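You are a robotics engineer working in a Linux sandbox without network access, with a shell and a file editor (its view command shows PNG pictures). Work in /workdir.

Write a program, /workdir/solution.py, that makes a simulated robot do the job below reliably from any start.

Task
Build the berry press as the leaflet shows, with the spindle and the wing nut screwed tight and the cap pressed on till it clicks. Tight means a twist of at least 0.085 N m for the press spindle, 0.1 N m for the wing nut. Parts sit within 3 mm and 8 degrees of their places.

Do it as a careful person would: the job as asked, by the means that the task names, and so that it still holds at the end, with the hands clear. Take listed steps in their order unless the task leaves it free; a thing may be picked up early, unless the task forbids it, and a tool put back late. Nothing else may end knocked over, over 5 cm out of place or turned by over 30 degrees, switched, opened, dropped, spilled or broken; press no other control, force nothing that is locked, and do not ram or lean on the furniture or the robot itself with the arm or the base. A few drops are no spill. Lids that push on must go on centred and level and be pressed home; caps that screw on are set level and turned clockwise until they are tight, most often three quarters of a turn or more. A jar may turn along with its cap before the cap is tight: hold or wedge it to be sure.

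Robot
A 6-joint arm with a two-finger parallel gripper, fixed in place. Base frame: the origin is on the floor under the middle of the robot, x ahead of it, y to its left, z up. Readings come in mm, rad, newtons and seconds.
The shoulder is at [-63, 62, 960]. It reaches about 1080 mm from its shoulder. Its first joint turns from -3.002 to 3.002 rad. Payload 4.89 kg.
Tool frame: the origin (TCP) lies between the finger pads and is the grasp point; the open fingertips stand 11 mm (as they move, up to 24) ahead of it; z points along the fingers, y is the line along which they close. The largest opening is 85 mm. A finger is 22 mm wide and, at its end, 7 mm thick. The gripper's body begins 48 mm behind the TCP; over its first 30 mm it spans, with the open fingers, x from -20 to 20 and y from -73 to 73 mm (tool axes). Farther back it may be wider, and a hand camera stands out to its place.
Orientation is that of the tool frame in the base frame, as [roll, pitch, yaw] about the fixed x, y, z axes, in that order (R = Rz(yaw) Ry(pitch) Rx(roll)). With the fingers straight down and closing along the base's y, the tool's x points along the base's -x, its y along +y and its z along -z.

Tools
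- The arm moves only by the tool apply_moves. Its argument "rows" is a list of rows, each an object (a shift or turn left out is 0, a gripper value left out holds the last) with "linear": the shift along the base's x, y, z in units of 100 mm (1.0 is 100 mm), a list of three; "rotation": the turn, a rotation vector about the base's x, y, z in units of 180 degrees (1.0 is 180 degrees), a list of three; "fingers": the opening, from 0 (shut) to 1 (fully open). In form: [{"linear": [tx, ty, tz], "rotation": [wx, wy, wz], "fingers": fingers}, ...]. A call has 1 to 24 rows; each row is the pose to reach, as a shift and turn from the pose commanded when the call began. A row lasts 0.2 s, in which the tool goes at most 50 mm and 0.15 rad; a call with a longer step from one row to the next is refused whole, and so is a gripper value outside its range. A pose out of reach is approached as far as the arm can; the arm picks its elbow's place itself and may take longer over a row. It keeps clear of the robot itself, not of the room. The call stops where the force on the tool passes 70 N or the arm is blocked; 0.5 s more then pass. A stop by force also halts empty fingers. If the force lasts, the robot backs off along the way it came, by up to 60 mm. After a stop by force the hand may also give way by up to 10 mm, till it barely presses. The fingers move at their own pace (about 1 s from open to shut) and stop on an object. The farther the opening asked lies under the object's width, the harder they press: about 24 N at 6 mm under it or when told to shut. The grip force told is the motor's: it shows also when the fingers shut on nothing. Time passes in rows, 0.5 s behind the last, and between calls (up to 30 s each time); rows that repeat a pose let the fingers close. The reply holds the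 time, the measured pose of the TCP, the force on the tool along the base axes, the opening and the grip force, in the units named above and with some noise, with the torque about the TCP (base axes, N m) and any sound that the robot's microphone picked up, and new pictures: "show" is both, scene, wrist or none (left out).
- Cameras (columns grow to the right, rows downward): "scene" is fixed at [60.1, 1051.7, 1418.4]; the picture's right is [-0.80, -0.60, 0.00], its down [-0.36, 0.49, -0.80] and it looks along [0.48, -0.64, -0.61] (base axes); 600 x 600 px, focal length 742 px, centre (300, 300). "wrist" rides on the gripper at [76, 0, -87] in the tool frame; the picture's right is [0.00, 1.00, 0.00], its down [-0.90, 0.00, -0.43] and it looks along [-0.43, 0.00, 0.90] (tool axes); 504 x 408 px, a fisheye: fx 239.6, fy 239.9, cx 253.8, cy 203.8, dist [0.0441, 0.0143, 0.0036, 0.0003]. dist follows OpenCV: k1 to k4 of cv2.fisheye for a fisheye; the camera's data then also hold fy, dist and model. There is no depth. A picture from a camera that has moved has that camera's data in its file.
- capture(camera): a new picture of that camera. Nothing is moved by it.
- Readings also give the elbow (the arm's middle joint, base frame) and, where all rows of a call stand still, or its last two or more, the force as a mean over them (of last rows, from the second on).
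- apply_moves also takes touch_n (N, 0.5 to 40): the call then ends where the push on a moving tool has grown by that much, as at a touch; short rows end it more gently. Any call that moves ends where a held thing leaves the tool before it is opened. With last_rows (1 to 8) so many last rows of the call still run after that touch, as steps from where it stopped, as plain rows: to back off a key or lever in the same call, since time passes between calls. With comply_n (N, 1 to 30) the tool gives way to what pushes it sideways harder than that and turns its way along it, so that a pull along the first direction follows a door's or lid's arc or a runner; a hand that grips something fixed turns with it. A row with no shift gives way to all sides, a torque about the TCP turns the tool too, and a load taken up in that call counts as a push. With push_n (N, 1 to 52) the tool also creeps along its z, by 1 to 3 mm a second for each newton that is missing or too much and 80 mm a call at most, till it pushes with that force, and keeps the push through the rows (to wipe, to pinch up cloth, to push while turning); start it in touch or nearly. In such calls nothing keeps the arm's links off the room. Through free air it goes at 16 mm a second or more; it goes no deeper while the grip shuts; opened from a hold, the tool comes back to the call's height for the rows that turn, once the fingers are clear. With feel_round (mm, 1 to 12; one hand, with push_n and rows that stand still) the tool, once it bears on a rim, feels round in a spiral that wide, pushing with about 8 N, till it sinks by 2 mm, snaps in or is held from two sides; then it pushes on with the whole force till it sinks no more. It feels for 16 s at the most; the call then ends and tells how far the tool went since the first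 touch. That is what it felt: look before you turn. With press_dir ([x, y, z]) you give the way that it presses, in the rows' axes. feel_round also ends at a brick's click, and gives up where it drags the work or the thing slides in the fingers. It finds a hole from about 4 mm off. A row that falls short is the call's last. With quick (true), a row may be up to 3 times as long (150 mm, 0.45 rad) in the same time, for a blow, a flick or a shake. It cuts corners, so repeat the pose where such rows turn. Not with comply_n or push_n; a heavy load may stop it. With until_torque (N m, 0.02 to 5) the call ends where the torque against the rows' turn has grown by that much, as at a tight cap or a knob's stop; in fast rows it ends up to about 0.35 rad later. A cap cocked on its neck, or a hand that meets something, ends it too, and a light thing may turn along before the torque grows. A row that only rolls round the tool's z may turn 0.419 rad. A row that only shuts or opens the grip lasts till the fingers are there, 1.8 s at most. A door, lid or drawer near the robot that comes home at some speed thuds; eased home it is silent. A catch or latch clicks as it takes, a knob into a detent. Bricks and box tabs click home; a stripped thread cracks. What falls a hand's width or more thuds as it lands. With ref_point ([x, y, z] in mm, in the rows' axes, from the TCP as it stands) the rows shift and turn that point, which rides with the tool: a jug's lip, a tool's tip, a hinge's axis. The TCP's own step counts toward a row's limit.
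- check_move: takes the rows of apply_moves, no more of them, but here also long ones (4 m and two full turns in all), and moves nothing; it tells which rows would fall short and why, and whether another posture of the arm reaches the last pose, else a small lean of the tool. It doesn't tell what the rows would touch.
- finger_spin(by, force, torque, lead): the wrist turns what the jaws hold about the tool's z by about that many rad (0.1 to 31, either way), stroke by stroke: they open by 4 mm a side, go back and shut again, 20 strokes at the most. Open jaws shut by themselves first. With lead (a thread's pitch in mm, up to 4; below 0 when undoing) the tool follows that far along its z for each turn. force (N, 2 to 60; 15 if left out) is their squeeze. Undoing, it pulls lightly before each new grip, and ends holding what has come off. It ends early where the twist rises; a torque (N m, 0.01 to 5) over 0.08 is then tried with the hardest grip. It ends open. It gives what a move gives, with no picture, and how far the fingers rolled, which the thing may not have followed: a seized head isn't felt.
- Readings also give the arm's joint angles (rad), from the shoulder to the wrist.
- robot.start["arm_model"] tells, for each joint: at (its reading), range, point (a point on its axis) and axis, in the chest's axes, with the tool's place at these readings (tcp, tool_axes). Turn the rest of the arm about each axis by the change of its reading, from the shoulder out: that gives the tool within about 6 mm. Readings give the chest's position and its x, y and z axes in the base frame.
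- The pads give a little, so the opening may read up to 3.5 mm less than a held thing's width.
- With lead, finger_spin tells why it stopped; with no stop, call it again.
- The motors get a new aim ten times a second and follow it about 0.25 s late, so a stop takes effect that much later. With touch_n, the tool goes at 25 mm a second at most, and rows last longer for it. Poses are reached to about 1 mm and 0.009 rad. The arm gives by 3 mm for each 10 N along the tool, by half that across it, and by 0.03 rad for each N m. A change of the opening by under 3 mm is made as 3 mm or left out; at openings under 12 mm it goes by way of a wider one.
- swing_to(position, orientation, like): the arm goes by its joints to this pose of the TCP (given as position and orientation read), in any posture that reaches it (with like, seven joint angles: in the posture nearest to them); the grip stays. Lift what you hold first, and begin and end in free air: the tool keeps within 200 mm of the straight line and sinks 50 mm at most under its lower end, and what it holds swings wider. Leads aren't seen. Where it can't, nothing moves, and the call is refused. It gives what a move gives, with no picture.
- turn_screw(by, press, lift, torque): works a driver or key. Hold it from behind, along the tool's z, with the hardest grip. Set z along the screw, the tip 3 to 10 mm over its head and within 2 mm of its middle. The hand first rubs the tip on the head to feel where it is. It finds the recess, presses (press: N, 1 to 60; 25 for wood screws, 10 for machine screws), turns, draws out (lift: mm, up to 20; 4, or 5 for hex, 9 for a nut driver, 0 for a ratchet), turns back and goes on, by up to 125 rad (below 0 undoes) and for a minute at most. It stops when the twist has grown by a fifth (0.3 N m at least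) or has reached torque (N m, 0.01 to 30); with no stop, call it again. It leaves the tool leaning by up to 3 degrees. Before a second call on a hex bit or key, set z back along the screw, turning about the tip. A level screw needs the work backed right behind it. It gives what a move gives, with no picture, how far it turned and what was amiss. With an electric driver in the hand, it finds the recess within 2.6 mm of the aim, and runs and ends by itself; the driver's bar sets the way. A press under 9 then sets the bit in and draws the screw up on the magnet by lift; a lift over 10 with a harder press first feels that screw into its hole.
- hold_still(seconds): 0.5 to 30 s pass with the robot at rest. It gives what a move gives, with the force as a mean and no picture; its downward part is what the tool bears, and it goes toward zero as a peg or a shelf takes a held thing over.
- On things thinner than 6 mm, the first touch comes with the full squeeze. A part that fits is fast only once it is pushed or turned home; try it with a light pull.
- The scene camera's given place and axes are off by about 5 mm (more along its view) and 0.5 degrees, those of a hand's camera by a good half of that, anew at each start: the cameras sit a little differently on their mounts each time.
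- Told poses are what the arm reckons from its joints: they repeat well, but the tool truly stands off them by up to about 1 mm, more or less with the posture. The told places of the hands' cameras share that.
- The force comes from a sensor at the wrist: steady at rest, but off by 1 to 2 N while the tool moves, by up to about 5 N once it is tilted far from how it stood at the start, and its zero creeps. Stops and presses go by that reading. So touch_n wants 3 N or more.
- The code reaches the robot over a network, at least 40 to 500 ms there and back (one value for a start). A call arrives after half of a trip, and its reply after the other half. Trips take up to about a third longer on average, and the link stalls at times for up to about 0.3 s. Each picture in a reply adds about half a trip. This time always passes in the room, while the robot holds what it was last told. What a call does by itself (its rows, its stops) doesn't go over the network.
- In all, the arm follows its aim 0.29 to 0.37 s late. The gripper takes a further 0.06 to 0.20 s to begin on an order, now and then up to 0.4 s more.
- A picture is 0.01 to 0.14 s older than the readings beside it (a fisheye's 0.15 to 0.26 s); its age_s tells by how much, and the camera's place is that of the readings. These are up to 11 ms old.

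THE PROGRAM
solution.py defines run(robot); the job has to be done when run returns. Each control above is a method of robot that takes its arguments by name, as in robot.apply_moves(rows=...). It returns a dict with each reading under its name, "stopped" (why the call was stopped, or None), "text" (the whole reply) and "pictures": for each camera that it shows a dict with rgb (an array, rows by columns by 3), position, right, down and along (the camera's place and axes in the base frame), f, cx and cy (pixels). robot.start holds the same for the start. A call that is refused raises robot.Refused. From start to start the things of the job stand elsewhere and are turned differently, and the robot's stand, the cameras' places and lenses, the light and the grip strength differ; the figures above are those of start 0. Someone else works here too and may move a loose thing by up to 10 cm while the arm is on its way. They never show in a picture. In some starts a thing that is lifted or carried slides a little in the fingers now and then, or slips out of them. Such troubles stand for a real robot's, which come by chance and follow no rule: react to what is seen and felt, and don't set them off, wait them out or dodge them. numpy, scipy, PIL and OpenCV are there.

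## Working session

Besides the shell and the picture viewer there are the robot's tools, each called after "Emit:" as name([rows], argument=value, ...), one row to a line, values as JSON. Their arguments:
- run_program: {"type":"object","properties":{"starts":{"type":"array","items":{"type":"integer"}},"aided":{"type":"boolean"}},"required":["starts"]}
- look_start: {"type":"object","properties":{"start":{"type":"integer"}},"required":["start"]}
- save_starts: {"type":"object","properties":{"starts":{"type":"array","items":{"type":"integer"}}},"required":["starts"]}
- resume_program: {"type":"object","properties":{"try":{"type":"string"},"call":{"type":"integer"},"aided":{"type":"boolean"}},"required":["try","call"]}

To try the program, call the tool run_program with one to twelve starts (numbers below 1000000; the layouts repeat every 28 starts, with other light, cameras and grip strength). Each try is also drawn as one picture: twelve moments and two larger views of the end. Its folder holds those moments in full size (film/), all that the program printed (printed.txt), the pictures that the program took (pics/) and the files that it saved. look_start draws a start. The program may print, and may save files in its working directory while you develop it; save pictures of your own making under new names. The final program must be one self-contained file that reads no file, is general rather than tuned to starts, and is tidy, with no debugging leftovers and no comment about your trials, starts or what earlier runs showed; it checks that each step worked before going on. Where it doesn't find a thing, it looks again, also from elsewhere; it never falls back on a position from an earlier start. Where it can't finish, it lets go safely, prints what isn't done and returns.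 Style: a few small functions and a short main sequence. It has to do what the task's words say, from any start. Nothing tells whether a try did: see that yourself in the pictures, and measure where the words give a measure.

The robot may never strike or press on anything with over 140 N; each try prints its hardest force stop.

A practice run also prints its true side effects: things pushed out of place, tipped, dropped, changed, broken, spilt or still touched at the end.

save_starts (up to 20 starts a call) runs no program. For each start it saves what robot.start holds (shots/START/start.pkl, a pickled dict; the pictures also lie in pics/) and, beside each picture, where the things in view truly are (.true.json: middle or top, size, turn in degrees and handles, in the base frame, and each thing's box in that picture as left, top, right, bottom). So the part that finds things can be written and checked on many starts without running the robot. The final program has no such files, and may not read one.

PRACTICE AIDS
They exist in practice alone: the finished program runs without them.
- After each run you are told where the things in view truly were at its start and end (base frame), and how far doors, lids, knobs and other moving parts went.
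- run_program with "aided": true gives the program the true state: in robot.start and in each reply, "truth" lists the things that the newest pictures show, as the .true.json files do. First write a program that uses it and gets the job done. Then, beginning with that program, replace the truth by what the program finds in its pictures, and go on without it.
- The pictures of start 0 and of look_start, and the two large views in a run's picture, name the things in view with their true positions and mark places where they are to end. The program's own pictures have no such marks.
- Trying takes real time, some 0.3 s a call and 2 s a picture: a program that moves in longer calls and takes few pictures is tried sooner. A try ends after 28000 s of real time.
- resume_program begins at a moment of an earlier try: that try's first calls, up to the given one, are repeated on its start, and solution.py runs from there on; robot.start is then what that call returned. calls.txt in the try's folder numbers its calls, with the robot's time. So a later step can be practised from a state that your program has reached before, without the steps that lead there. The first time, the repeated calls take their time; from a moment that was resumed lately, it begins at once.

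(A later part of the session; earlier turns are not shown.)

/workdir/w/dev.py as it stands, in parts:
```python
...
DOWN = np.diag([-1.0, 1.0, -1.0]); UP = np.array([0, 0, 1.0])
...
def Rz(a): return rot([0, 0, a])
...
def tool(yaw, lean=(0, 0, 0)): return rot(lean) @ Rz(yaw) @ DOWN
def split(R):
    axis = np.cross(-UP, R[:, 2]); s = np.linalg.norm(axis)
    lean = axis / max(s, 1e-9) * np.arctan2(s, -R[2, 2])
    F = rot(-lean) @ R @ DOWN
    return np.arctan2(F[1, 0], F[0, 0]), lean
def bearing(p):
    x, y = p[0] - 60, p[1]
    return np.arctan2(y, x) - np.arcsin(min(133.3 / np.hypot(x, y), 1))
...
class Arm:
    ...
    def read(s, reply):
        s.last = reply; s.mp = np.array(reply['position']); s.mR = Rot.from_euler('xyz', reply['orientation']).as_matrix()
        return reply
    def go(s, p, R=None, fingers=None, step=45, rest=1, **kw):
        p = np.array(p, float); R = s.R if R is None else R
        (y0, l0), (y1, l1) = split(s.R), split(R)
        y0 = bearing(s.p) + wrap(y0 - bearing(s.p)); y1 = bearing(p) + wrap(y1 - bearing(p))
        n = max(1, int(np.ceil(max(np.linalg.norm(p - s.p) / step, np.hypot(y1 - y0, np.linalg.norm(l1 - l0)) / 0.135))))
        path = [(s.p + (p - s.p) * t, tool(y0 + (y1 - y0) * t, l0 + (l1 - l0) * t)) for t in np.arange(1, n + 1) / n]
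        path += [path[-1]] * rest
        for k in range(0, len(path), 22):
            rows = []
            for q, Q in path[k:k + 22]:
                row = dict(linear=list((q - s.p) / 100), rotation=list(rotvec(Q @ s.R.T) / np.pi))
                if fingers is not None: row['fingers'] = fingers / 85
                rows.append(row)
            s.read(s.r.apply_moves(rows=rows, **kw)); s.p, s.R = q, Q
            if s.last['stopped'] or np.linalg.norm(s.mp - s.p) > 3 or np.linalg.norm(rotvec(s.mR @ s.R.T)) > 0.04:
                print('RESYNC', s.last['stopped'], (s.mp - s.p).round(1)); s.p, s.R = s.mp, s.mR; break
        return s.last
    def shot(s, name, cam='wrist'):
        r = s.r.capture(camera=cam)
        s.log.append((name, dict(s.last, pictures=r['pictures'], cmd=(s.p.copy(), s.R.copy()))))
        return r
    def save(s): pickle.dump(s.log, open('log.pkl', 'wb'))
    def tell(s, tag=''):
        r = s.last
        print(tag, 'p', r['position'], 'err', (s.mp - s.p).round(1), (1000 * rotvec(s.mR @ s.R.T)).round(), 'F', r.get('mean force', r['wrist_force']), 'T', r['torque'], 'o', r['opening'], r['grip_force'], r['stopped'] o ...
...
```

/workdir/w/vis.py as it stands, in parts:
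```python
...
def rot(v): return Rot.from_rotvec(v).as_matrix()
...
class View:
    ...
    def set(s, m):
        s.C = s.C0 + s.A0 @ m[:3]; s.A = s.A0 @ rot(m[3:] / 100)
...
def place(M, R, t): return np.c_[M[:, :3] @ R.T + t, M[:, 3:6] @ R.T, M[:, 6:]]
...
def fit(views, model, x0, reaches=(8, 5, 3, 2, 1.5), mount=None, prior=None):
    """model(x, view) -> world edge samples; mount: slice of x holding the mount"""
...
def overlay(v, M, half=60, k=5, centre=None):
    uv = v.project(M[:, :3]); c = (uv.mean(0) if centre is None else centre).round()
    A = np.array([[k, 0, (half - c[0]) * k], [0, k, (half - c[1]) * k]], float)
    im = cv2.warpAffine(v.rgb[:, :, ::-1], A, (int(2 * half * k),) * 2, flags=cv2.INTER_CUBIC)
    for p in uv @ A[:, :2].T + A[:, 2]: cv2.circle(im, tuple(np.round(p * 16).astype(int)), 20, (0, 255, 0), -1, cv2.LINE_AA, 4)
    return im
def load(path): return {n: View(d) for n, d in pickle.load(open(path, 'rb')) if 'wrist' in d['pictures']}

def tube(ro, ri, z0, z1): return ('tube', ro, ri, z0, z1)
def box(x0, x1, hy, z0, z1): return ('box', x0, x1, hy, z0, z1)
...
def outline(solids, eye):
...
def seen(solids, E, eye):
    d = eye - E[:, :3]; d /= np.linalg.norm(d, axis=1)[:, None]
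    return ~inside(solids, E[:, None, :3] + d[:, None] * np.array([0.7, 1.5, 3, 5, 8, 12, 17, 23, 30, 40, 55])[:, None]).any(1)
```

```bash
cd /workdir; cat >> w/dev.py <<'E'
def tip(o): return np.interp(o, [0, 20, 40, 60, 85], [24, 23.7, 22, 19, 11])
def near_yaw(p, yaw, period=np.pi): return bearing(p) + (yaw - bearing(p) + period / 2) % period - period / 2
pan = np.array([414.18, 552.65, 789]); pyaw = 1.3286
def profile(a, z_to, limit=12, dz=2):
    while a.p[2] > z_to:
        a.go(a.p - [0, 0, dz], rest=0); F = a.last['wrist_force']
        print('   ', a.mp, F, a.last['torque'], a.last['opening'], a.last.get('sound', ''), a.last['text'].count('click'))
        if F[2] > limit: break
E
sed -i 's/np.linalg.norm(s.mp - s.p) > 3 or/np.linalg.norm(s.mp - s.p) > 15 or/; s/print(.RESYNC., s.last\[.stopped.\], /print("RESYNC", str(s.last["stopped"])[:60], /' w/dev.py
cat w/dev.py > solution.py; cat >> solution.py <<'E'
def run(robot):
    a = Arm(robot)
    a.go([400, 600, 950], tool(0))
    far = [(485, 850), (425, 850), (485, 805)]
    near = [(425, 805), (485, 760), (425, 760), (485, 715), (425, 715), (485, 670), (425, 670)]
    for n, (src, k) in enumerate(zip(far + near, [0, 2, 4, 6, 8, 1, 3, 5, 7, 9])):
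        if src in far: R = tool(np.pi / 2, [0.4, 0, 0]); o = 36
        else: R = tool(0); o = 24
        p = np.array([*src, 803]) - 23.7 * R[:, 2]
        a.go([p[0], p[1], 900], R, fingers=o); a.go(p); a.go(a.p, fingers=0, rest=1)
        a.go(p + [0, 0, 15], step=8, rest=0); a.go([p[0], p[1], 900]); a.tell(f'held{n}')
        foot = R.T @ (np.array([*src, 750]) - p)
        ang = pyaw + k * np.pi / 5; s = pan + Rz(ang) @ [48.35, 0, 0]
        yaw = near_yaw(s, ang if src in far else ang + np.pi / 2)
        Q = Rz(yaw - split(R)[0]) @ R; q = s - Q @ foot
        a.go([p[0] - 20, p[1] - 50, 930], R); a.go([q[0], q[1], 930], Q); a.go(q + [0, 0, 4])
        if n in (2, 8, 9): a.shot(f'over{n}')
        a.go(q - [0, 0, 19], step=3, touch_n=5); a.tell('in')
        a.go(a.p, fingers=o - 6, rest=1); a.go([q[0], q[1], 900])
    a.go([pan[0], pan[1], 900], tool(bearing(pan)), fingers=85); a.shot('staves')
    p = np.array([595, 760 - 71, 752 + 24]); R = tool(np.pi / 2)
    a.go([p[0], p[1], 900], R, fingers=30); a.go(p + [0, 0, 30]); a.shot('hooppre'); a.go(p); a.go(a.p, fingers=0, rest=1); a.tell('hoop grip'); a.shot('hoopgrip')
    a.go(p + [0, 0, 15], step=8); a.tell('lift'); a.go([p[0], p[1], 890]); a.tell('held'); a.shot('hoopheld'); a.shot('s', 'scene')
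    q = pan + Rz(pyaw) @ [-71, 0, 0]
    a.go([q[0], q[1], 890], tool(pyaw)); a.go([q[0], q[1], 844 + 26 + 4]); a.shot('hoopover'); profile(a, 824 + 26 - 6); a.shot('hoopon'); a.shot('s', 'scene')
    a.go(a.p + [0, 0, 3]); a.go(a.p, fingers=24, rest=1); a.go(a.p + [0, 0, 80]); a.shot('hoopafter')
    p = np.array([610, 380, 889 - 35 + 24]); R = tool(bearing(p))
    a.go([p[0], p[1], 940], R, fingers=36); a.go(p); a.go(a.p, fingers=0, rest=1); a.tell('sp grip'); a.shot('spgrip')
    a.go(p + [0, 0, 20], step=8); a.tell('lift'); a.go([p[0], p[1], 990]); a.tell('held'); a.shot('spheld'); a.shot('s', 'scene')
    a.go([pan[0], pan[1], 990], tool(bearing(pan) + 2.5)); a.go([pan[0], pan[1], 784.3 + 128 + 4]); a.shot('spover'); a.tell('over')
    profile(a, 784.3 + 128 - 20, 8); a.shot('spin'); a.shot('s', 'scene')
    for i in range(12):
        a.go(a.p, Rz(-0.4) @ a.R, push_n=6); a.p = a.mp - [0, 0, 1.8]; a.tell('turn')
        if abs(a.last['torque'][2]) > 0.12: break
    print(a.last['text'])
    a.save()
E
```

```text
(no output)
```

Emit:
run_program(starts=[18], aided=true)

```text
start 18: the program ran to its end; ended at 278 s after 182 calls; force stops 0; side effects: bp spindle is still touched; picture: runs/007_start18/film.png
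truly, at the start (base frame, mm): iron press pan middle [424.0, 551.0, 769.0], turned 76.0 degrees; oak stave middle [425.0, 850.0, 785.0], turned 0.0 degrees; oak stave middle [425.0, 805.0, 785.0], turned 0.0 degrees; oak stave middle [425.0, 760.0, 785.0], turned 0.0 degrees; oak stave middle [425.0, 715.0, 785.0], turned 0.0 degrees; oak stave middle [425.0, 670.0, 785.0], turned 0.0 degrees; oak stave middle [485.0, 850.0, 785.0], turned 0.0 degrees; oak stave middle [485.0, 805.0, 785.0], turned 0.0 degrees; oak stave middle [485.0, 760.0, 785.0], turned 0.0 degrees; oak stave middle [485.0, 715.0, 785.0], turned 0.0 degrees; oak stave middle [485.0, 670.0, 785.0], turned 0.0 degrees; steel hoop middle [595.0, 760.0, 757.0], turned -90.0 degrees; pressing plate middle [605.0, 260.0, 783.0], turned -90.0 degrees; pressing block middle [500.0, 355.0, 757.0], turned -90.0 degrees; pressing block middle [395.0, 367.0, 757.0], turned 152.0 degrees; thrust washer middle [500.0, 265.0, 754.0], turned -90.0 degrees
truly, at the end (base frame, mm): iron press pan middle [424.0, 551.0, 769.0], turned 76.0 degrees; oak stave middle [373.0, 578.0, 809.0], turned -122.0 degrees; oak stave middle [433.0, 508.0, 809.0], turned 22.0 degrees; oak stave middle [396.0, 597.0, 809.0], turned 22.0 degrees; oak stave middle [403.0, 506.0, 809.0], turned -14.0 degrees; oak stave middle [451.0, 584.0, 809.0], turned 130.0 degrees; oak stave middle [426.0, 600.0, 809.0], turned -13.0 degrees; oak stave middle [377.0, 522.0, 809.0], turned -50.0 degrees; oak stave middle [463.0, 556.0, 809.0], turned 94.0 degrees; oak stave middle [366.0, 549.0, 809.0], turned 94.0 degrees; oak stave middle [455.0, 527.0, 809.0], turned 58.0 degrees; steel hoop middle [415.0, 552.0, 835.0], turned -104.0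 degrees; pressing plate middle [605.0, 260.0, 783.0], turned -90.0 degrees; pressing block middle [500.0, 355.0, 757.0], turned -90.0 degrees; pressing block middle [395.0, 367.0, 757.0], turned 152.0 degrees; thrust washer middle [500.0, 265.0, 754.0], turned -90.0 degrees
.  1.] F [-0.5, 0.3, -2.0] T [-0.03, -0.09, 0.01] o 14.0 31.8  
over p [414.4, 552.1, 915.9] err [ 0.2 -0.5 -0.4] [ 1.  3. -2.] F [-0.8, -0.3, -1.7] T [0.06, -0.13, 0.04] o 14.0 31.7  
    [414.2 552.1 914.5] [-0.6, 0.0, -1.5] [0.02, -0.11, 0.02] 14.0  0
    [414.2 552.  912.5] [-0.6, 0.3, -1.2] [-0.03, -0.1, 0.03] 14.0  0
    [414.3 552.2 909.8] [-0.8, 0.2, -1.5] [-0.03, -0.1, 0.03] 14.0  0
    [414.1 553.  907.8] [-0.9, 2.1, -3.2] [0.02, -0.08, 0.03] 14.0  0
    [414.1 553.1 907.8] [-1.1, 0.3, 2.1] [-0.01, -0.06, 0.05] 14.0  0
    [414.  553.  907.8] [-0.7, 2.4, 6.1] [-0.02, -0.05, 0.02] 14.0  0
    [414.1 553.1 907.7] [-1.9, -0.6, 10.6] [-0.1, 0.03, 0.03] 14.0  0
turn p [414.0, 552.9, 907.7] err [0.  0.  1.8] [4. 2. 2.] F [0.1, 3.4, 4.3] T [-0.03, -0.05, 0.04] o 14.0 32.0  
turn p [414.0, 553.0, 907.6] err [0.  0.  1.8] [ 3.  1. -2.] F [-1.0, 0.3, 7.0] T [-0.02, -0.07, 0.03] o 14.0 32.0  
turn p [414.0, 553.0, 907.5] err [0.  0.  1.8] [3. 0. 1.] F [-0.5, 0.4, 5.2] T [0.0, -0.05, 0.04] o 14.0 32.2  
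turn p [413.9, 553.0, 907.4] err [0.  0.  1.8] [ 3. -1.  3.] F [-0.3, 0.8, 4.9] T [-0.03, -0.02, 0.03] o 14.0 31.9  
turn p [413.9, 553.0, 907.4] err [0.  0.  1.8] [ 4. -3.  0.] F [-0.6, 1.1, 4.7] T [-0.03, -0.06, 0.04] o 14.0 31.4  
turn p [413.9, 553.0, 907.3] err [0.  0.  1.8] [ 3. -4. -3.] F [-0.7, 0.9, 4.9] T [0.01, -0.04, 0.03] o 14.0 31.7  
turn p [413.8, 552.8, 907.3] err [0.  0.  1.8] [ 1. -5.  5.] F [-0.9, 1.4, 4.9] T [-0.05, -0.03, 0.03] o 14.0 31.5  
turn p [413.8, 552.7, 907.2] err [0.  0.  1.8] [ 1. -5. -1.] F [0.1, 4.0, 4.1] T [-0.02, -0.02, 0.04] o 14.0 31.7  
turn p [413.8, 552.8, 907.1] err [0.  0.  1.8] [-2. -5.  0.] F [-0.3, 3.8, 4.2] T [-0.02, -0.06, 0.03] o 14.0 31.8  
turn p [413.8, 552.8, 907.1] err [0.  0.  1.8] [-3. -4.  4.] F [-1.3, 1.0, 4.8] T [-0.01, -0.05, 0.03] o 14.0 31.3  
turn p [413.8, 552.8, 907.0] err [0.  0.  1.8] [-6. -2. -1.] F [-0.5, 3.6, 4.4] T [-0.04, -0.03, 0.03] o 14.0 31.7  
turn p [413.9, 552.8, 906.9] err [0.  0.  1.8] [-5.  0.  3.] F [-1.7, 0.1, 4.3] T [0.02, -0.07, 0.03] o 14.0 32.4  
time: 278.3
position: [413.9, 552.8, 906.9]
orientation: [-3.141, 0.005, 1.641]
wrist_force: [-1.7, 0.1, 4.3]
torque: [0.02, -0.07, 0.03]
opening: 14.0
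grip_force: 32.4
joint angles: [0.798, 0.487, 0.0, 1.58, 2.063, 1.574, 2.299]
elbow: [193.8, 146.8, 1336.0]
joints allow a turn about the tool's z of: [0.698, -5.236]
chest position: [-0.1, -0.2, 960.1]
chest axes: [[1.0, 0.0, 0.0001], [0.0, 1.0, 0.0001], [-0.0001, -0.0001, 1.0]]
```

```bash
cd /workdir; cat runs/007_start18/printed.txt | grep -v RESYNC | cut -c1-170 | head -62
```

```text
held0 p [485.4, 840.8, 900.1] err [0.4 0.  0.1] [-4. -1. -3.] F [-0.3, -0.1, -0.9] T [0.06, -0.05, -0.01] o 22.1 31.7  
in p [423.8, 591.1, 848.7] err [0. 0. 0.] [0. 0. 0.] F [-1.0, -0.3, -0.3] T [0.05, -0.16, -0.02] o 22.1 31.7 stopped in row 9: the force on the tool changed by as much as
held1 p [425.0, 840.9, 899.7] err [ 0.   0.1 -0.3] [-2.  5.  4.] F [-0.9, -0.3, -1.7] T [0.11, -0.12, -0.06] o 22.1 32.5  
in p [365.7, 583.5, 848.6] err [0. 0. 0.] [0. 0. 0.] F [-1.0, -0.5, 1.3] T [0.11, -0.07, 0.06] o 22.1 31.5 stopped in row 9: the force on the tool changed by as much as w
held2 p [484.8, 795.7, 900.0] err [-0.2 -0.1  0. ] [ 3. -5. -2.] F [-1.1, -0.4, -1.4] T [0.13, -0.15, -0.07] o 22.1 31.7  
in p [369.9, 515.5, 848.6] err [0. 0. 0.] [0. 0. 0.] F [-0.8, -0.7, 0.5] T [0.09, -0.11, 0.0] o 22.1 31.3 stopped in row 9: the force on the tool changed by as much as wa
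held3 p [425.0, 805.3, 900.0] err [0.  0.3 0. ] [1. 0. 1.] F [-1.1, -0.1, -0.2] T [0.03, -0.16, 0.02] o 8.7 31.5  
in p [432.5, 508.0, 852.5] err [0. 0. 0.] [0. 0. 0.] F [-0.6, 0.0, 1.0] T [0.03, -0.13, 0.02] o 8.7 32.3 stopped in row 8: the force on the tool changed by as much as was
held4 p [484.6, 759.9, 900.2] err [-0.4 -0.1  0.2] [ 2. -2.  6.] F [-0.4, 0.0, 0.0] T [-0.01, -0.05, 0.03] o 8.7 31.7  
in p [462.7, 556.3, 852.6] err [0. 0. 0.] [0. 0. 0.] F [-1.0, 0.3, 0.3] T [-0.03, -0.17, 0.03] o 8.7 32.1 stopped in row 9: the force on the tool changed by as much as wa
held5 p [425.1, 760.3, 899.7] err [ 0.1  0.3 -0.3] [ 4. -1.  2.] F [-0.6, -0.1, -0.6] T [0.01, -0.1, 0.01] o 8.7 31.8  
in p [396.0, 597.7, 852.5] err [0. 0. 0.] [0. 0. 0.] F [-0.5, -0.2, 0.3] T [0.04, -0.1, 0.04] o 8.7 31.4 stopped in row 9: the force on the tool changed by as much as was
held6 p [485.3, 715.1, 900.1] err [0.3 0.1 0.1] [ 1.  2. -0.] F [-0.5, -0.4, -0.8] T [0.06, -0.08, 0.01] o 8.7 32.1  
in p [366.1, 549.6, 852.3] err [0. 0. 0.] [0. 0. 0.] F [-0.6, 0.0, 0.7] T [0.02, -0.1, 0.02] o 8.7 31.7 stopped in row 9: the force on the tool changed by as much as was 
held7 p [425.7, 714.9, 900.4] err [ 0.7 -0.1  0.4] [-4.  2.  1.] F [-0.6, -0.1, -0.5] T [0.03, -0.09, 0.01] o 8.7 31.6  
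in p [402.6, 505.9, 852.5] err [0. 0. 0.] [0. 0. 0.] F [-0.8, 0.2, 0.3] T [0.02, -0.13, 0.03] o 8.7 31.6 stopped in row 9: the force on the tool changed by as much as was
held8 p [485.1, 670.2, 900.4] err [0.1 0.2 0.4] [-2.  2. -2.] F [-0.5, 0.1, -0.8] T [0.01, -0.09, 0.01] o 8.7 31.7  
in p [455.0, 527.4, 852.6] err [0. 0. 0.] [0. 0. 0.] F [-0.5, -0.2, 0.6] T [0.04, -0.06, 0.02] o 8.7 31.5 stopped in row 9: the force on the tool changed by as much as wa
held9 p [425.5, 669.6, 900.3] err [ 0.5 -0.4  0.3] [-2.  2.  4.] F [-0.7, 0.2, -0.9] T [-0.02, -0.08, 0.02] o 8.7 32.1  
in p [451.0, 584.4, 852.5] err [0. 0. 0.] [0. 0. 0.] F [-0.8, 1.1, 0.0] T [0.07, -0.09, 0.02] o 8.7 32.1 stopped in row 9: the force on the tool changed by as much as was
hoop grip p [594.9, 688.7, 776.3] err [-0.1 -0.3  0.3] [ 2. -4.  3.] F [-0.82, -0.17, 0.22] T [0.0, -0.09, 0.09] o 12.0 31.9  
lift p [594.8, 688.4, 790.8] err [-0.2 -0.6 -0.2] [-1. -4.  2.] F [-0.8, 0.3, -2.4] T [-0.19, -0.12, 0.01] o 12.0 32.6  
held p [594.5, 688.2, 889.8] err [-0.5 -0.8 -0.2] [-1. -4.  2.] F [-0.7, 0.1, -2.6] T [-0.13, -0.08, 0.01] o 12.0 31.6  
    [396.7 483.1 871.8] [-0.6, 0.3, -1.8] [-0.18, -0.05, 0.03] 12.0  0
    [396.6 483.1 870.2] [-1.1, 0.2, -2.1] [-0.16, -0.12, 0.03] 12.0  0
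    [396.7 483.1 867.6] [-1.2, 0.3, -2.3] [-0.16, -0.14, 0.02] 12.0  0
    [396.6 484.  865.7] [-0.8, -0.2, -1.9] [-0.07, -0.11, 0.0] 12.0  0
    [396.9 483.8 864.1] [-0.9, 0.0, -2.0] [-0.12, -0.12, 0.01] 12.0  0
    [396.8 483.8 861.6] [-0.9, 0.0, -2.1] [-0.12, -0.11, 0.02] 12.0  0
    [396.8 483.6 859.9] [-0.9, 0.3, -2.0] [-0.16, -0.12, 0.03] 12.0  0
    [397.4 483.4 857.9] [-1.3, 0.2, -1.8] [-0.15, -0.18, 0.04] 12.0  0
    [397.2 483.6 855.7] [-1.0, 0.1, -2.4] [-0.12, -0.11, 0.01] 12.0  0
    [397.2 483.6 854.2] [-0.7, -0.1, -1.2] [-0.12, -0.1, 0.02] 12.0  0
    [397.3 483.6 854.1] [-1.4, -1.2, 3.9] [-0.01, -0.1, 0.02] 12.0  0
    [397.6 483.9 854. ] [-2.0, -1.9, 8.7] [0.04, -0.08, 0.03] 12.0  0
    [397.8 484.2 853.9] [-2.3, -2.4, 11.1] [0.08, -0.04, 0.03] 12.0  0
    [397.9 483.7 853.7] [-2.3, -2.4, 14.7] [0.14, 0.0, 0.04] 12.0  0
sp grip p [609.8, 379.8, 877.6] err [-0.2 -0.2 -0.4] [ 2. -1.  1.] F [-0.3, 0.45, 0.04] T [-0.09, -0.07, 0.02] o 14.0 32.3  
lift p [609.8, 379.6, 898.3] err [-0.2 -0.4  0.3] [ 2. -1.  1.] F [-0.5, 0.1, -1.9] T [-0.02, -0.09, 0.01] o 14.0 31.7  
held p [609.7, 379.8, 989.9] err [-0.3 -0.2 -0.1] [ 2. -1.  1.] F [-0.5, 0.3, -2.0] T [-0.03, -0.09, 0.01] o 14.0 31.8  
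over p [414.4, 552.1, 915.9] err [ 0.2 -0.5 -0.4] [ 1.  3. -2.] F [-0.8, -0.3, -1.7] T [0.06, -0.13, 0.04] o 14.0 31.7  
    [414.2 552.1 914.5] [-0.6, 0.0, -1.5] [0.02, -0.11, 0.02] 14.0  0
    [414.2 552.  912.5] [-0.6, 0.3, -1.2] [-0.03, -0.1, 0.03] 14.0  0
    [414.3 552.2 909.8] [-0.8, 0.2, -1.5] [-0.03, -0.1, 0.03] 14.0  0
    [414.1 553.  907.8] [-0.9, 2.1, -3.2] [0.02, -0.08, 0.03] 14.0  0
    [414.1 553.1 907.8] [-1.1, 0.3, 2.1] [-0.01, -0.06, 0.05] 14.0  0
    [414.  553.  907.8] [-0.7, 2.4, 6.1] [-0.02, -0.05, 0.02] 14.0  0
    [414.1 553.1 907.7] [-1.9, -0.6, 10.6] [-0.1, 0.03, 0.03] 14.0  0
turn p [414.0, 552.9, 907.7] err [0.  0.  1.8] [4. 2. 2.] F [0.1, 3.4, 4.3] T [-0.03, -0.05, 0.04] o 14.0 32.0  
turn p [414.0, 553.0, 907.6] err [0.  0.  1.8] [ 3.  1. -2.] F [-1.0, 0.3, 7.0] T [-0.02, -0.07, 0.03] o 14.0 32.0  
turn p [414.0, 553.0, 907.5] err [0.  0.  1.8] [3. 0. 1.] F [-0.5, 0.4, 5.2] T [0.0, -0.05, 0.04] o 14.0 32.2  
turn p [413.9, 553.0, 907.4] err [0.  0.  1.8] [ 3. -1.  3.] F [-0.3, 0.8, 4.9] T [-0.03, -0.02, 0.03] o 14.0 31.9  
turn p [413.9, 553.0, 907.4] err [0.  0.  1.8] [ 4. -3.  0.] F [-0.6, 1.1, 4.7] T [-0.03, -0.06, 0.04] o 14.0 31.4  
turn p [413.9, 553.0, 907.3] err [0.  0.  1.8] [ 3. -4. -3.] F [-0.7, 0.9, 4.9] T [0.01, -0.04, 0.03] o 14.0 31.7  
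turn p [413.8, 552.8, 907.3] err [0.  0.  1.8] [ 1. -5.  5.] F [-0.9, 1.4, 4.9] T [-0.05, -0.03, 0.03] o 14.0 31.5  
turn p [413.8, 552.7, 907.2] err [0.  0.  1.8] [ 1. -5. -1.] F [0.1, 4.0, 4.1] T [-0.02, -0.02, 0.04] o 14.0 31.7  
turn p [413.8, 552.8, 907.1] err [0.  0.  1.8] [-2. -5.  0.] F [-0.3, 3.8, 4.2] T [-0.02, -0.06, 0.03] o 14.0 31.8  
turn p [413.8, 552.8, 907.1] err [0.  0.  1.8] [-3. -4.  4.] F [-1.3, 1.0, 4.8] T [-0.01, -0.05, 0.03] o 14.0 31.3  
turn p [413.8, 552.8, 907.0] err [0.  0.  1.8] [-6. -2. -1.] F [-0.5, 3.6, 4.4] T [-0.04, -0.03, 0.03] o 14.0 31.7  
turn p [413.9, 552.8, 906.9] err [0.  0.  1.8] [-5.  0.  3.] F [-1.7, 0.1, 4.3] T [0.02, -0.07, 0.03] o 14.0 32.4  
time: 278.3
position: [413.9, 552.8, 906.9]
```

```bash
cd /workdir; cat > w/show.py <<'E'
import pickle,numpy as np,cv2,sys
def tiles(L,names,box=(112,392,130,408),k=1.75,cols=4):
    out=[]
    for n in names:
        d=L[n]['pictures']; im=list(d.values())[0]['rgb'][:,:,::-1]
        c=cv2.resize(im[box[2]:box[3],box[0]:box[1]],None,fx=k,fy=k,interpolation=cv2.INTER_CUBIC)
        cv2.putText(c,str(n),(5,25),0,0.8,(0,255,255),2); out.append(c)
    while len(out)%cols: out.append(out[0]*0)
    return np.vstack([np.hstack(out[i:i+cols]) for i in range(0,len(out),cols)])
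if __name__=='__main__':
    L=dict(pickle.load(open(sys.argv[1]+'/log.pkl','rb')))
    cv2.imwrite('w/a.png',tiles(L,sys.argv[2:]))
E
python3 w/show.py runs/007_start18 over2 over9 staves hoopheld hoopover hoopafter spheld spover; tail -18 runs/007_start18/calls.txt | head -8
cat w/dev.py > solution.py; cat >> solution.py <<'E'
def run(robot):
    a = Arm(robot)
    for i in range(5):
        a.read(robot.finger_spin(by=15, force=15, torque=0.12, lead=1.0)); a.tell('spin'); print(a.last['text'][:500] if i == 0 else a.last['text'].split('time:')[0])
        if 'twist' in a.last['text'].split('time:')[0]: break
    print(a.last['text'])
E
```

```text
165 255.8 s apply_moves
166 256.8 s apply_moves
167 257.8 s apply_moves
168 258.8 s apply_moves
169 258.9 s capture
170 259.2 s capture
171 260.9 s apply_moves
172 262.4 s apply_moves
```

View /workdir/w/a.png

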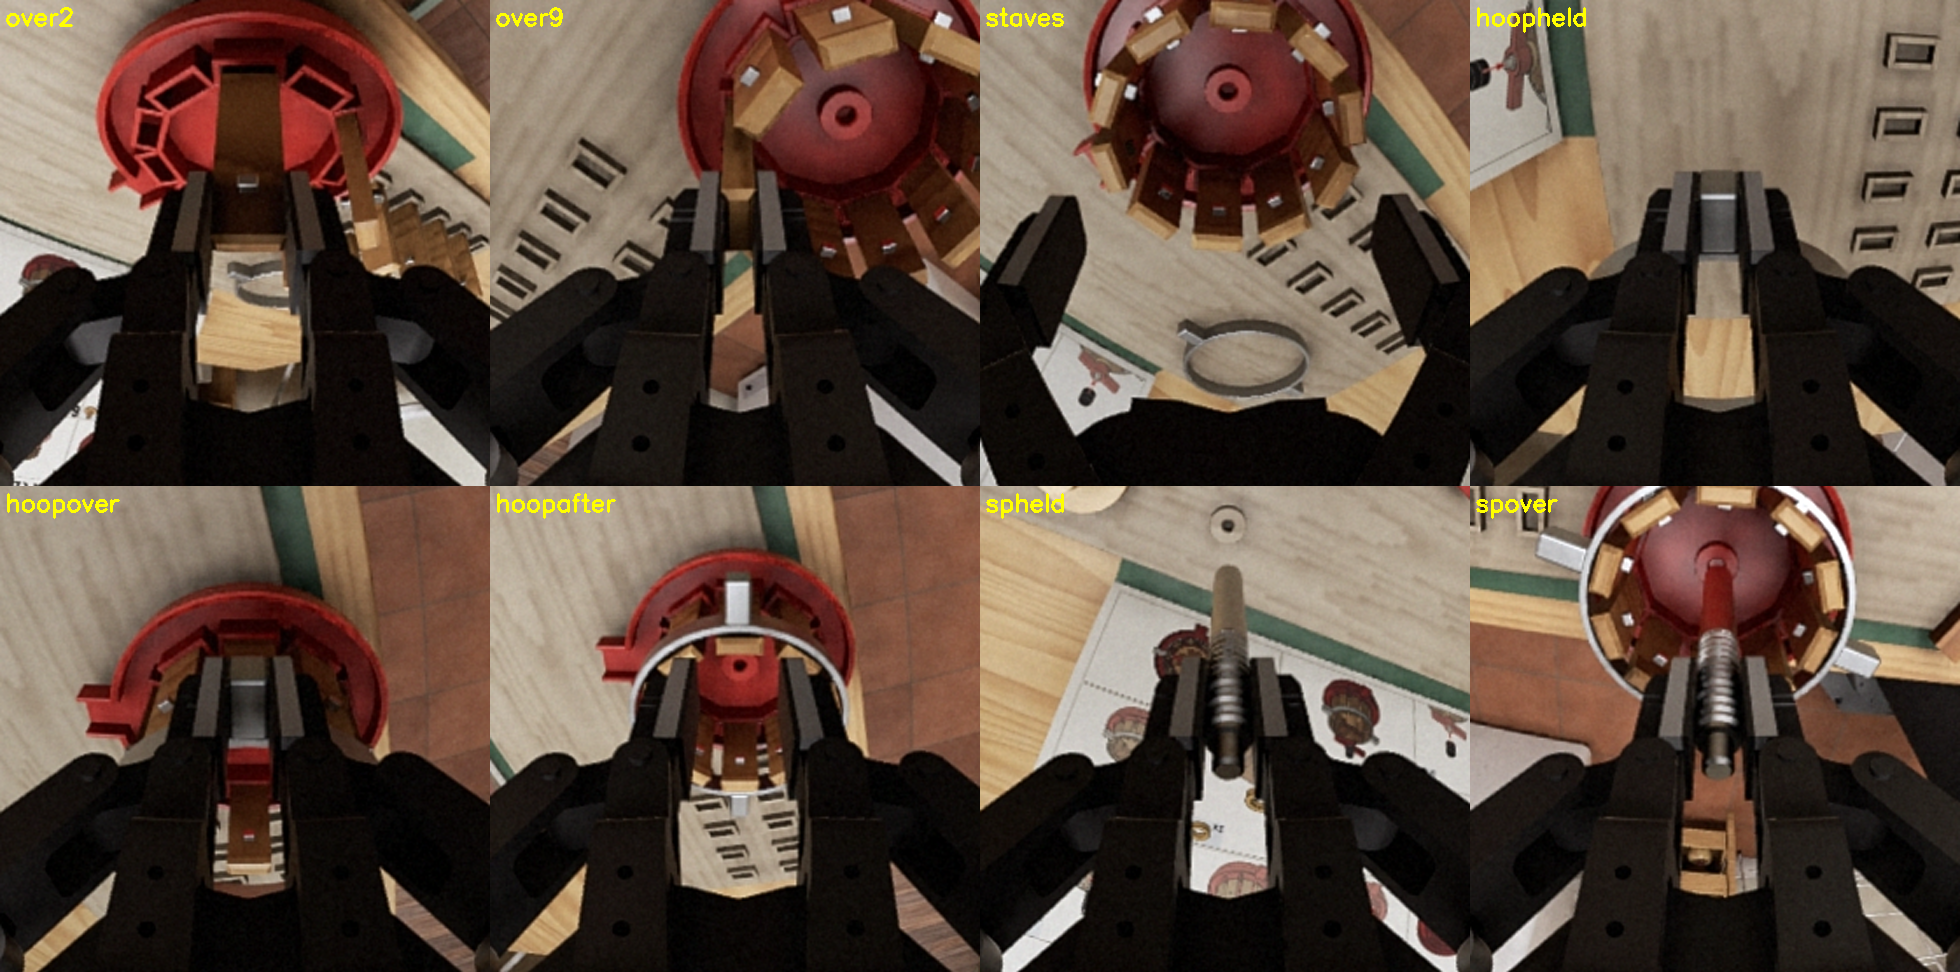

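Emit:
resume_program(try="007_start18", call=170, aided=true)

```text
start 18: the program ran to its end; ended at 432 s after 5 calls; force stops 0; side effects: none; picture: runs/008_start18/film.png
truly, at the start (base frame, mm): iron press pan middle [424.0, 551.0, 769.0], turned 76.0 degrees; oak stave middle [425.0, 850.0, 785.0], turned 0.0 degrees; oak stave middle [425.0, 805.0, 785.0], turned 0.0 degrees; oak stave middle [425.0, 760.0, 785.0], turned 0.0 degrees; oak stave middle [425.0, 715.0, 785.0], turned 0.0 degrees; oak stave middle [425.0, 670.0, 785.0], turned 0.0 degrees; oak stave middle [485.0, 850.0, 785.0], turned 0.0 degrees; oak stave middle [485.0, 805.0, 785.0], turned 0.0 degrees; oak stave middle [485.0, 760.0, 785.0], turned 0.0 degrees; oak stave middle [485.0, 715.0, 785.0], turned 0.0 degrees; oak stave middle [485.0, 670.0, 785.0], turned 0.0 degrees; steel hoop middle [595.0, 760.0, 757.0], turned -90.0 degrees; pressing plate middle [605.0, 260.0, 783.0], turned -90.0 degrees; pressing block middle [500.0, 355.0, 757.0], turned -90.0 degrees; pressing block middle [395.0, 367.0, 757.0], turned 152.0 degrees; thrust washer middle [500.0, 265.0, 754.0], turned -90.0 degrees
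truly, at the end (base frame, mm): iron press pan middle [424.0, 551.0, 769.0], turned 76.0 degrees; oak stave middle [373.0, 578.0, 809.0], turned -122.0 degrees; oak stave middle [433.0, 508.0, 809.0], turned 22.0 degrees; oak stave middle [396.0, 598.0, 809.0], turned 22.0 degrees; oak stave middle [403.0, 506.0, 809.0], turned -14.0 degrees; oak stave middle [451.0, 584.0, 809.0], turned 130.0 degrees; oak stave middle [426.0, 600.0, 809.0], turned -14.0 degrees; oak stave middle [377.0, 522.0, 809.0], turned -50.0 degrees; oak stave middle [463.0, 556.0, 809.0], turned 94.0 degrees; oak stave middle [366.0, 549.0, 809.0], turned 94.0 degrees; oak stave middle [455.0, 527.0, 809.0], turned 58.0 degrees; steel hoop middle [415.0, 552.0, 835.0], turned -104.0 degrees; pressing plate middle [605.0, 260.0, 783.0], turned -90.0 degrees; pressing block middle [500.0, 355.0, 757.0], turned -90.0 degrees; pressing block middle [395.0, 367.0, 757.0], turned 152.0 degrees; thrust washer middle [500.0, 265.0, 754.0], turned -90.0 degrees
spin p [414.3, 553.1, 905.4] err [ 0.1  0.2 -2.5] [-1.000e+00  1.200e+01 -2.432e+03] F [-0.47, -0.16, -0.8] T [0.02, -0.07, 0.01] o 22.1 0.1  
time: 310.9
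position: [414.3, 553.1, 905.4]
orientation: [3.135, 0.009, -2.278]
wrist_force: [-0.5, 0.0, -0.9]
mean force: [-0.47, -0.16, -0.8]
torque: [0.02, -0.07, 0.01]
opening: 22.1
grip_force: 0.1
joint angles: [0.792, 0.483, 0.0, 1.592, 2.082, 1.564, -0.072]
elbow: [194.3, 146.2, 1335.8]
chest position: [-0.0, -0.1, 960.1]
chest axes: [[1.0, 0.0, 0.0], [0.0, 1.0, 0.0], [0.0, 0.0, 1.0]]
fingers rolled: 14.992
strokes: 6
spin p [413.7, 552.6, 903.2] err [-0.5 -0.3 -4.7] [   6.  -18. 1417.] F [-0.35, -0.33, -0.06] T [0.06, -0.06, 0.02] o 22.1 0.0  

spin p [413.8, 552.9, 902.4] err [-0.4  0.  -5.5] [   19.    12. -2128.] F [-0.37, -0.04, -0.34] T [-0.01, -0.07, 0.02] o 22.1 0.1 the twist at the wrist rose to the torque asked for 

spin p [413.9, 553.0, 902.4] err [-0.3  0.1 -5.5] [   19.    14. -2158.] F [-0.69, -0.38, -0.88] T [0.06, -0.1, 0.02] o 22.1 0.2 the twist at the wrist rose to the torque asked for 

spin p [413.9, 553.0, 902.5] err [-0.3  0.1 -5.4] [   18.    15. -2172.] F [-0.59, -0.39, -0.77] T [0.04, -0.07, 0.03] o 22.1 0.0 the twist at the wrist rose to the torque asked for 

time: 432.0
position: [413.9, 553.0, 902.5]
orientation: [-3.141, 0.024, -2.018]
wrist_force: [-0.5, -0.4, -1.0]
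mean force: [-0.59, -0.39, -0.77]
torque: [0.04, -0.07, 0.03]
opening: 22.1
grip_force: 0.0
joint angles: [0.792, 0.48, 0.0, 1.611, 2.114, 1.564, -0.332]
elbow: [192.9, 145.3, 1336.8]
chest position: [-0.0, -0.1, 960.1]
chest axes: [[1.0, 0.0, 0.0], [0.0, 1.0, 0.0], [0.0, 0.0, 1.0]]
fingers rolled: 0.0
strokes: 2
stopped: the twist at the wrist rose to the torque asked for
```

```bash
cd /workdir; ls runs; cat runs/008_start18/calls.txt | tail -8
python3 -c "print(1)"
```

```text
003_start0
004_start18
005_start18
006_start18
007_start18
008_start18
168 258.8 s apply_moves
169 258.9 s capture
170 259.2 s capture
171 310.9 s finger_spin
172 363.0 s finger_spin
173 408.3 s finger_spin
174 420.2 s finger_spin
175 432.0 s finger_spin
1
```

```bash
cd /workdir; cat > w/t9.py <<'E'
import sys; sys.path.insert(0,'w')
from vis import *
np.set_printoptions(precision=2,suppress=True,linewidth=150)
V=load('runs/005_start18/log.pkl'); m=np.load('w/m18.npy')
for v in V.values(): v.set(m)
out=[]
def dims(name,sol,x0,show,prior=None,reaches=(6,4,3,2,1.5),views=None):
    vs=[v for n,v in V.items() if n[:-1]==name] if views is None else [V[n] for n in views]
    x=np.array(x0,float)
    for reach in reaches:
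        keep={}
        def model(x,v):
            R=Rz(x[3]/100)@rot([x[4]/100,x[5]/100,0]); eye=R.T@(v.C-x[:3]); S=sol(*x[6:]); E=outline(S,eye)
            if id(v) not in keep: keep[id(v)]=seen(S,E,eye)
            return place(E[keep[id(v)]],R,x[:3])
        pr=np.full(len(x),0.05)
        if prior: pr[prior]=10
        x,e=fit(vs,model,x,reaches=(reach,),prior=pr)
    print(name,x,e)
    for s in show: out.append(overlay(vs[s],model(x,vs[s]),82,3))
dims('nut',lambda a,b,h,l,w,z0,z1:[tube(a,b,0,h),box(a,l,w,z0,z1),box(-l,-a,w,z0,z1)],[484.5,122.5,741,-231,0,18,13,7.5,16,40,3.5,2,15],[0,1,2,3])
cv2.imwrite('w/a.png',np.hstack(out))
E
python3 w/t9.py
```

```text
nut [ 484.67  124.87  742.49 -230.84  -11.13   12.16   12.83    7.58   15.31   41.24    3.72    4.19   14.24] 0.32939246683857204
```

View /workdir/w/a.png

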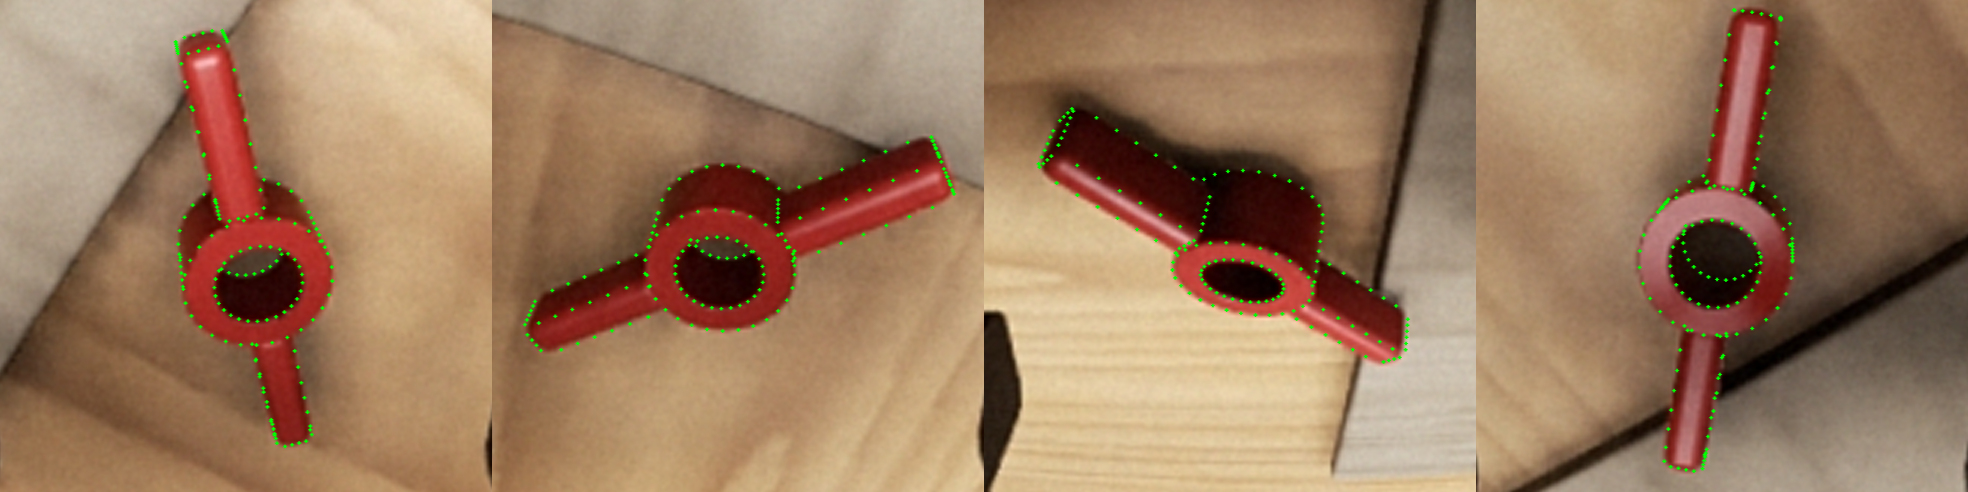

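```bash
cd /workdir; cat w/dev.py > solution.py; cat >> solution.py <<'E'
def run(robot):
    a = Arm(robot)
    a.go(a.p + [0, 0, 70]); a.go([pan[0], pan[1], 960], tool(bearing(pan)), fingers=85); a.shot('sp0')
    a.go([pan[0], pan[1], 960], tool(bearing(pan) + 1.5)); a.shot('sp1')
    def carry(name, c, Rp, h, width, seat, yaw, Rt=None):
        Rt = Rp @ DOWN
        p = np.array(c) + Rp @ [0, 0, h + tip(width)]
        a.go([a.p[0], a.p[1], 980]); a.go([p[0], p[1], 980], Rt, fingers=width + 16); a.go(p + 30 * Rp[:, 2]); a.shot(name + 'pre'); a.go(p); a.go(a.p, fingers=0); a.tell(name + ' grip')
        a.shot(name + 'grip')
        up = h + tip(width)
        a.go(p + [0, 0, 15], step=8, rest=0); a.go([p[0], p[1], 930 + up]); a.tell('held'); a.shot(name + 'held')
        a.go([pan[0], pan[1], 930 + up], tool(yaw)); a.go([pan[0], pan[1], 918 + up]); a.shot(name + 'over')
        a.go([pan[0], pan[1], seat + up - 4], step=3, touch_n=4); a.tell(name + ' down'); print('   bottom', a.mp[2] - up); a.shot(name + 'on')
        return up
    def release(name, o):
        a.go(a.p, fingers=o); a.go([pan[0], pan[1], 965]); a.shot(name + 'after')
    carry('plate', (605, 260, 750), Rz(0.3), 52, 30, 784, bearing(pan)); release('plate', 42)
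    carry('b1', (500, 355, 750), Rz(np.pi / 2), 2, 28, 850, pyaw); release('b1', 40)
    carry('b2', (395, 367, 750), Rz(np.radians(152 - 180)), 2, 28, 864, pyaw - np.pi / 2); release('b2', 40)
    carry('wash', (500, 265, 750), Rz(0.3), 1.5, 28, 878, pyaw); release('wash', 40)
    Rn = Rz(-2.3084) @ rot([-0.1113, 0.1216, 0]) @ Rz(np.pi)
    up = carry('nut', (484.67, 124.87, 742.2), Rn, 4, 26, 886, bearing(pan) + 2.8)
    for i in range(14):
        a.go(a.p, Rz(-0.4) @ a.R, push_n=5); a.p = a.mp - [0, 0, 1.5]; a.tell('turn')
        if abs(a.last['torque'][2]) > 0.12: break
    a.shot('nutturned'); a.shot('s', 'scene')
    a.save()
E
```

```text
(no output)
```

Emit:
resume_program(try="008_start18", call=173, aided=true)

```text
start 18: the program ran to its end; ended at 565 s after 110 calls; force stops 0; side effects: bp spindle is still touched; picture: runs/009_start18/film.png
truly, at the start (base frame, mm): iron press pan middle [424.0, 551.0, 769.0], turned 76.0 degrees; oak stave middle [425.0, 850.0, 785.0], turned 0.0 degrees; oak stave middle [425.0, 805.0, 785.0], turned 0.0 degrees; oak stave middle [425.0, 760.0, 785.0], turned 0.0 degrees; oak stave middle [425.0, 715.0, 785.0], turned 0.0 degrees; oak stave middle [425.0, 670.0, 785.0], turned 0.0 degrees; oak stave middle [485.0, 850.0, 785.0], turned 0.0 degrees; oak stave middle [485.0, 805.0, 785.0], turned 0.0 degrees; oak stave middle [485.0, 760.0, 785.0], turned 0.0 degrees; oak stave middle [485.0, 715.0, 785.0], turned 0.0 degrees; oak stave middle [485.0, 670.0, 785.0], turned 0.0 degrees; steel hoop middle [595.0, 760.0, 757.0], turned -90.0 degrees; pressing plate middle [605.0, 260.0, 783.0], turned -90.0 degrees; pressing block middle [500.0, 355.0, 757.0], turned -90.0 degrees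; pressing block middle [395.0, 367.0, 757.0], turned 152.0 degrees; thrust washer middle [500.0, 265.0, 754.0], turned -90.0 degrees
truly, at the end (base frame, mm): iron press pan middle [424.0, 551.0, 769.0], turned 76.0 degrees; oak stave middle [373.0, 578.0, 809.0], turned -122.0 degrees; oak stave middle [433.0, 508.0, 809.0], turned 22.0 degrees; oak stave middle [396.0, 598.0, 809.0], turned 22.0 degrees; oak stave middle [403.0, 506.0, 809.0], turned -14.0 degrees; oak stave middle [451.0, 584.0, 809.0], turned 130.0 degrees; oak stave middle [426.0, 600.0, 809.0], turned -14.0 degrees; oak stave middle [377.0, 522.0, 809.0], turned -50.0 degrees; oak stave middle [463.0, 556.0, 809.0], turned 94.0 degrees; oak stave middle [366.0, 549.0, 809.0], turned 94.0 degrees; oak stave middle [456.0, 527.0, 809.0], turned 58.0 degrees; steel hoop middle [415.0, 552.0, 835.0], turned -104.0 degrees; pressing plate middle [414.0, 553.0, 817.0], turned -60.0 degrees; pressing block middle [414.0, 553.0, 857.0], turned -104.0 degrees; pressing block middle [415.0, 553.0, 871.0], turned 166.0 degrees; thrust washer middle [415.0, 553.0, 882.0], turned -31.0 degrees
, 552.1, 902.4] err [0. 0. 0.] [0. 0. 0.] F [-0.7, -0.7, 0.3] T [0.13, -0.12, 0.02] o 27.1 32.0 stopped in row 16: the force on the tool changed by as much as was asked; the commanded pose now lies on the row's line, as far along as the tool got 
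   bottom 877.88
nut grip p [484.6, 120.8, 768.9] err [-0.1  0.4 -0.1] [-1.  1. -1.] F [-0.92, -0.22, -0.01] T [-0.02, -0.14, -0.02] o 0.0 25.4  
held p [484.7, 120.6, 957.5] err [0.  0.2 0.3] [-1.  1. -1.] F [-0.8, 0.2, -0.7] T [0.0, -0.11, -0.03] o 0.0 26.5  
RESYNC stopped in row 5: the force on the tool changed by as much a [ 0.4  0.6 27.7]
nut down p [414.6, 553.3, 936.9] err [0. 0. 0.] [0. 0. 0.] F [-0.7, -0.5, 0.5] T [0.04, -0.12, 0.04] o 0.0 25.6 stopped in row 5: the force on the tool changed by as much as was asked; the commanded pose now lies on the row's line, as far along as the tool got 
   bottom 909.71
turn p [414.4, 552.6, 937.1] err [0.  0.  1.5] [ 2. -2.  6.] F [-1.0, -0.7, 4.1] T [-0.02, -0.04, 0.03] o 0.0 22.2  
turn p [414.4, 552.9, 937.1] err [0.  0.  1.5] [-1. -4.  0.] F [-2.0, -0.7, 6.6] T [-0.03, -0.11, 0.03] o 0.0 21.6  
turn p [414.5, 552.5, 937.1] err [0.  0.  1.5] [-1. -4.  3.] F [-1.2, -0.9, 4.1] T [0.0, -0.07, 0.02] o 0.0 21.8  
turn p [414.4, 552.5, 937.1] err [0.  0.  1.5] [-2. -3.  5.] F [-1.9, -2.4, 4.3] T [-0.08, -0.05, 0.02] o 0.0 22.6  
turn p [414.5, 552.6, 937.1] err [0.  0.  1.5] [-0.  1.  2.] F [-1.5, -0.8, 4.1] T [-0.01, -0.11, 0.02] o 0.0 22.1  
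turn p [414.4, 552.7, 937.2] err [0.  0.  1.5] [ 2.  0. -2.] F [-0.8, -0.8, 4.7] T [0.04, -0.05, 0.04] o 0.0 25.7  
turn p [414.1, 552.9, 937.1] err [0.  0.  1.5] [-4.  1. -3.] F [-1.4, -0.5, 4.5] T [0.01, -0.08, 0.02] o 0.0 21.8  
turn p [414.3, 553.3, 937.1] err [0.  0.  1.5] [0. 0. 3.] F [-0.9, -0.9, 6.7] T [0.04, -0.08, 0.04] o 0.0 21.9  
turn p [414.6, 553.1, 937.1] err [0.  0.  1.5] [ 1. -2. -1.] F [-1.2, -0.2, 5.0] T [-0.02, -0.11, 0.02] o 0.0 22.0  
turn p [414.6, 552.8, 937.1] err [0.  0.  1.5] [-0. -4.  2.] F [-0.9, -0.6, 4.9] T [-0.01, -0.09, 0.02] o 0.0 21.6  
turn p [414.4, 552.3, 937.0] err [0.  0.  1.5] [ 1. -4. -1.] F [-0.9, -0.4, 4.9] T [0.03, -0.08, 0.03] o 0.0 22.4  
turn p [414.3, 552.5, 937.0] err [0.  0.  1.5] [-2. -4.  2.] F [-1.8, -2.3, 4.9] T [-0.02, -0.05, 0.02] o 0.0 22.1  
turn p [414.4, 552.3, 937.0] err [0.  0.  1.5] [-2. -3. -3.] F [-1.4, -0.5, 6.9] T [-0.05, -0.04, 0.01] o 0.0 21.1  
turn p [414.3, 552.5, 937.1] err [0.  0.  1.5] [-0. -1.  1.] F [-1.1, -0.6, 4.9] T [0.05, -0.1, 0.02] o 0.0 25.8
```

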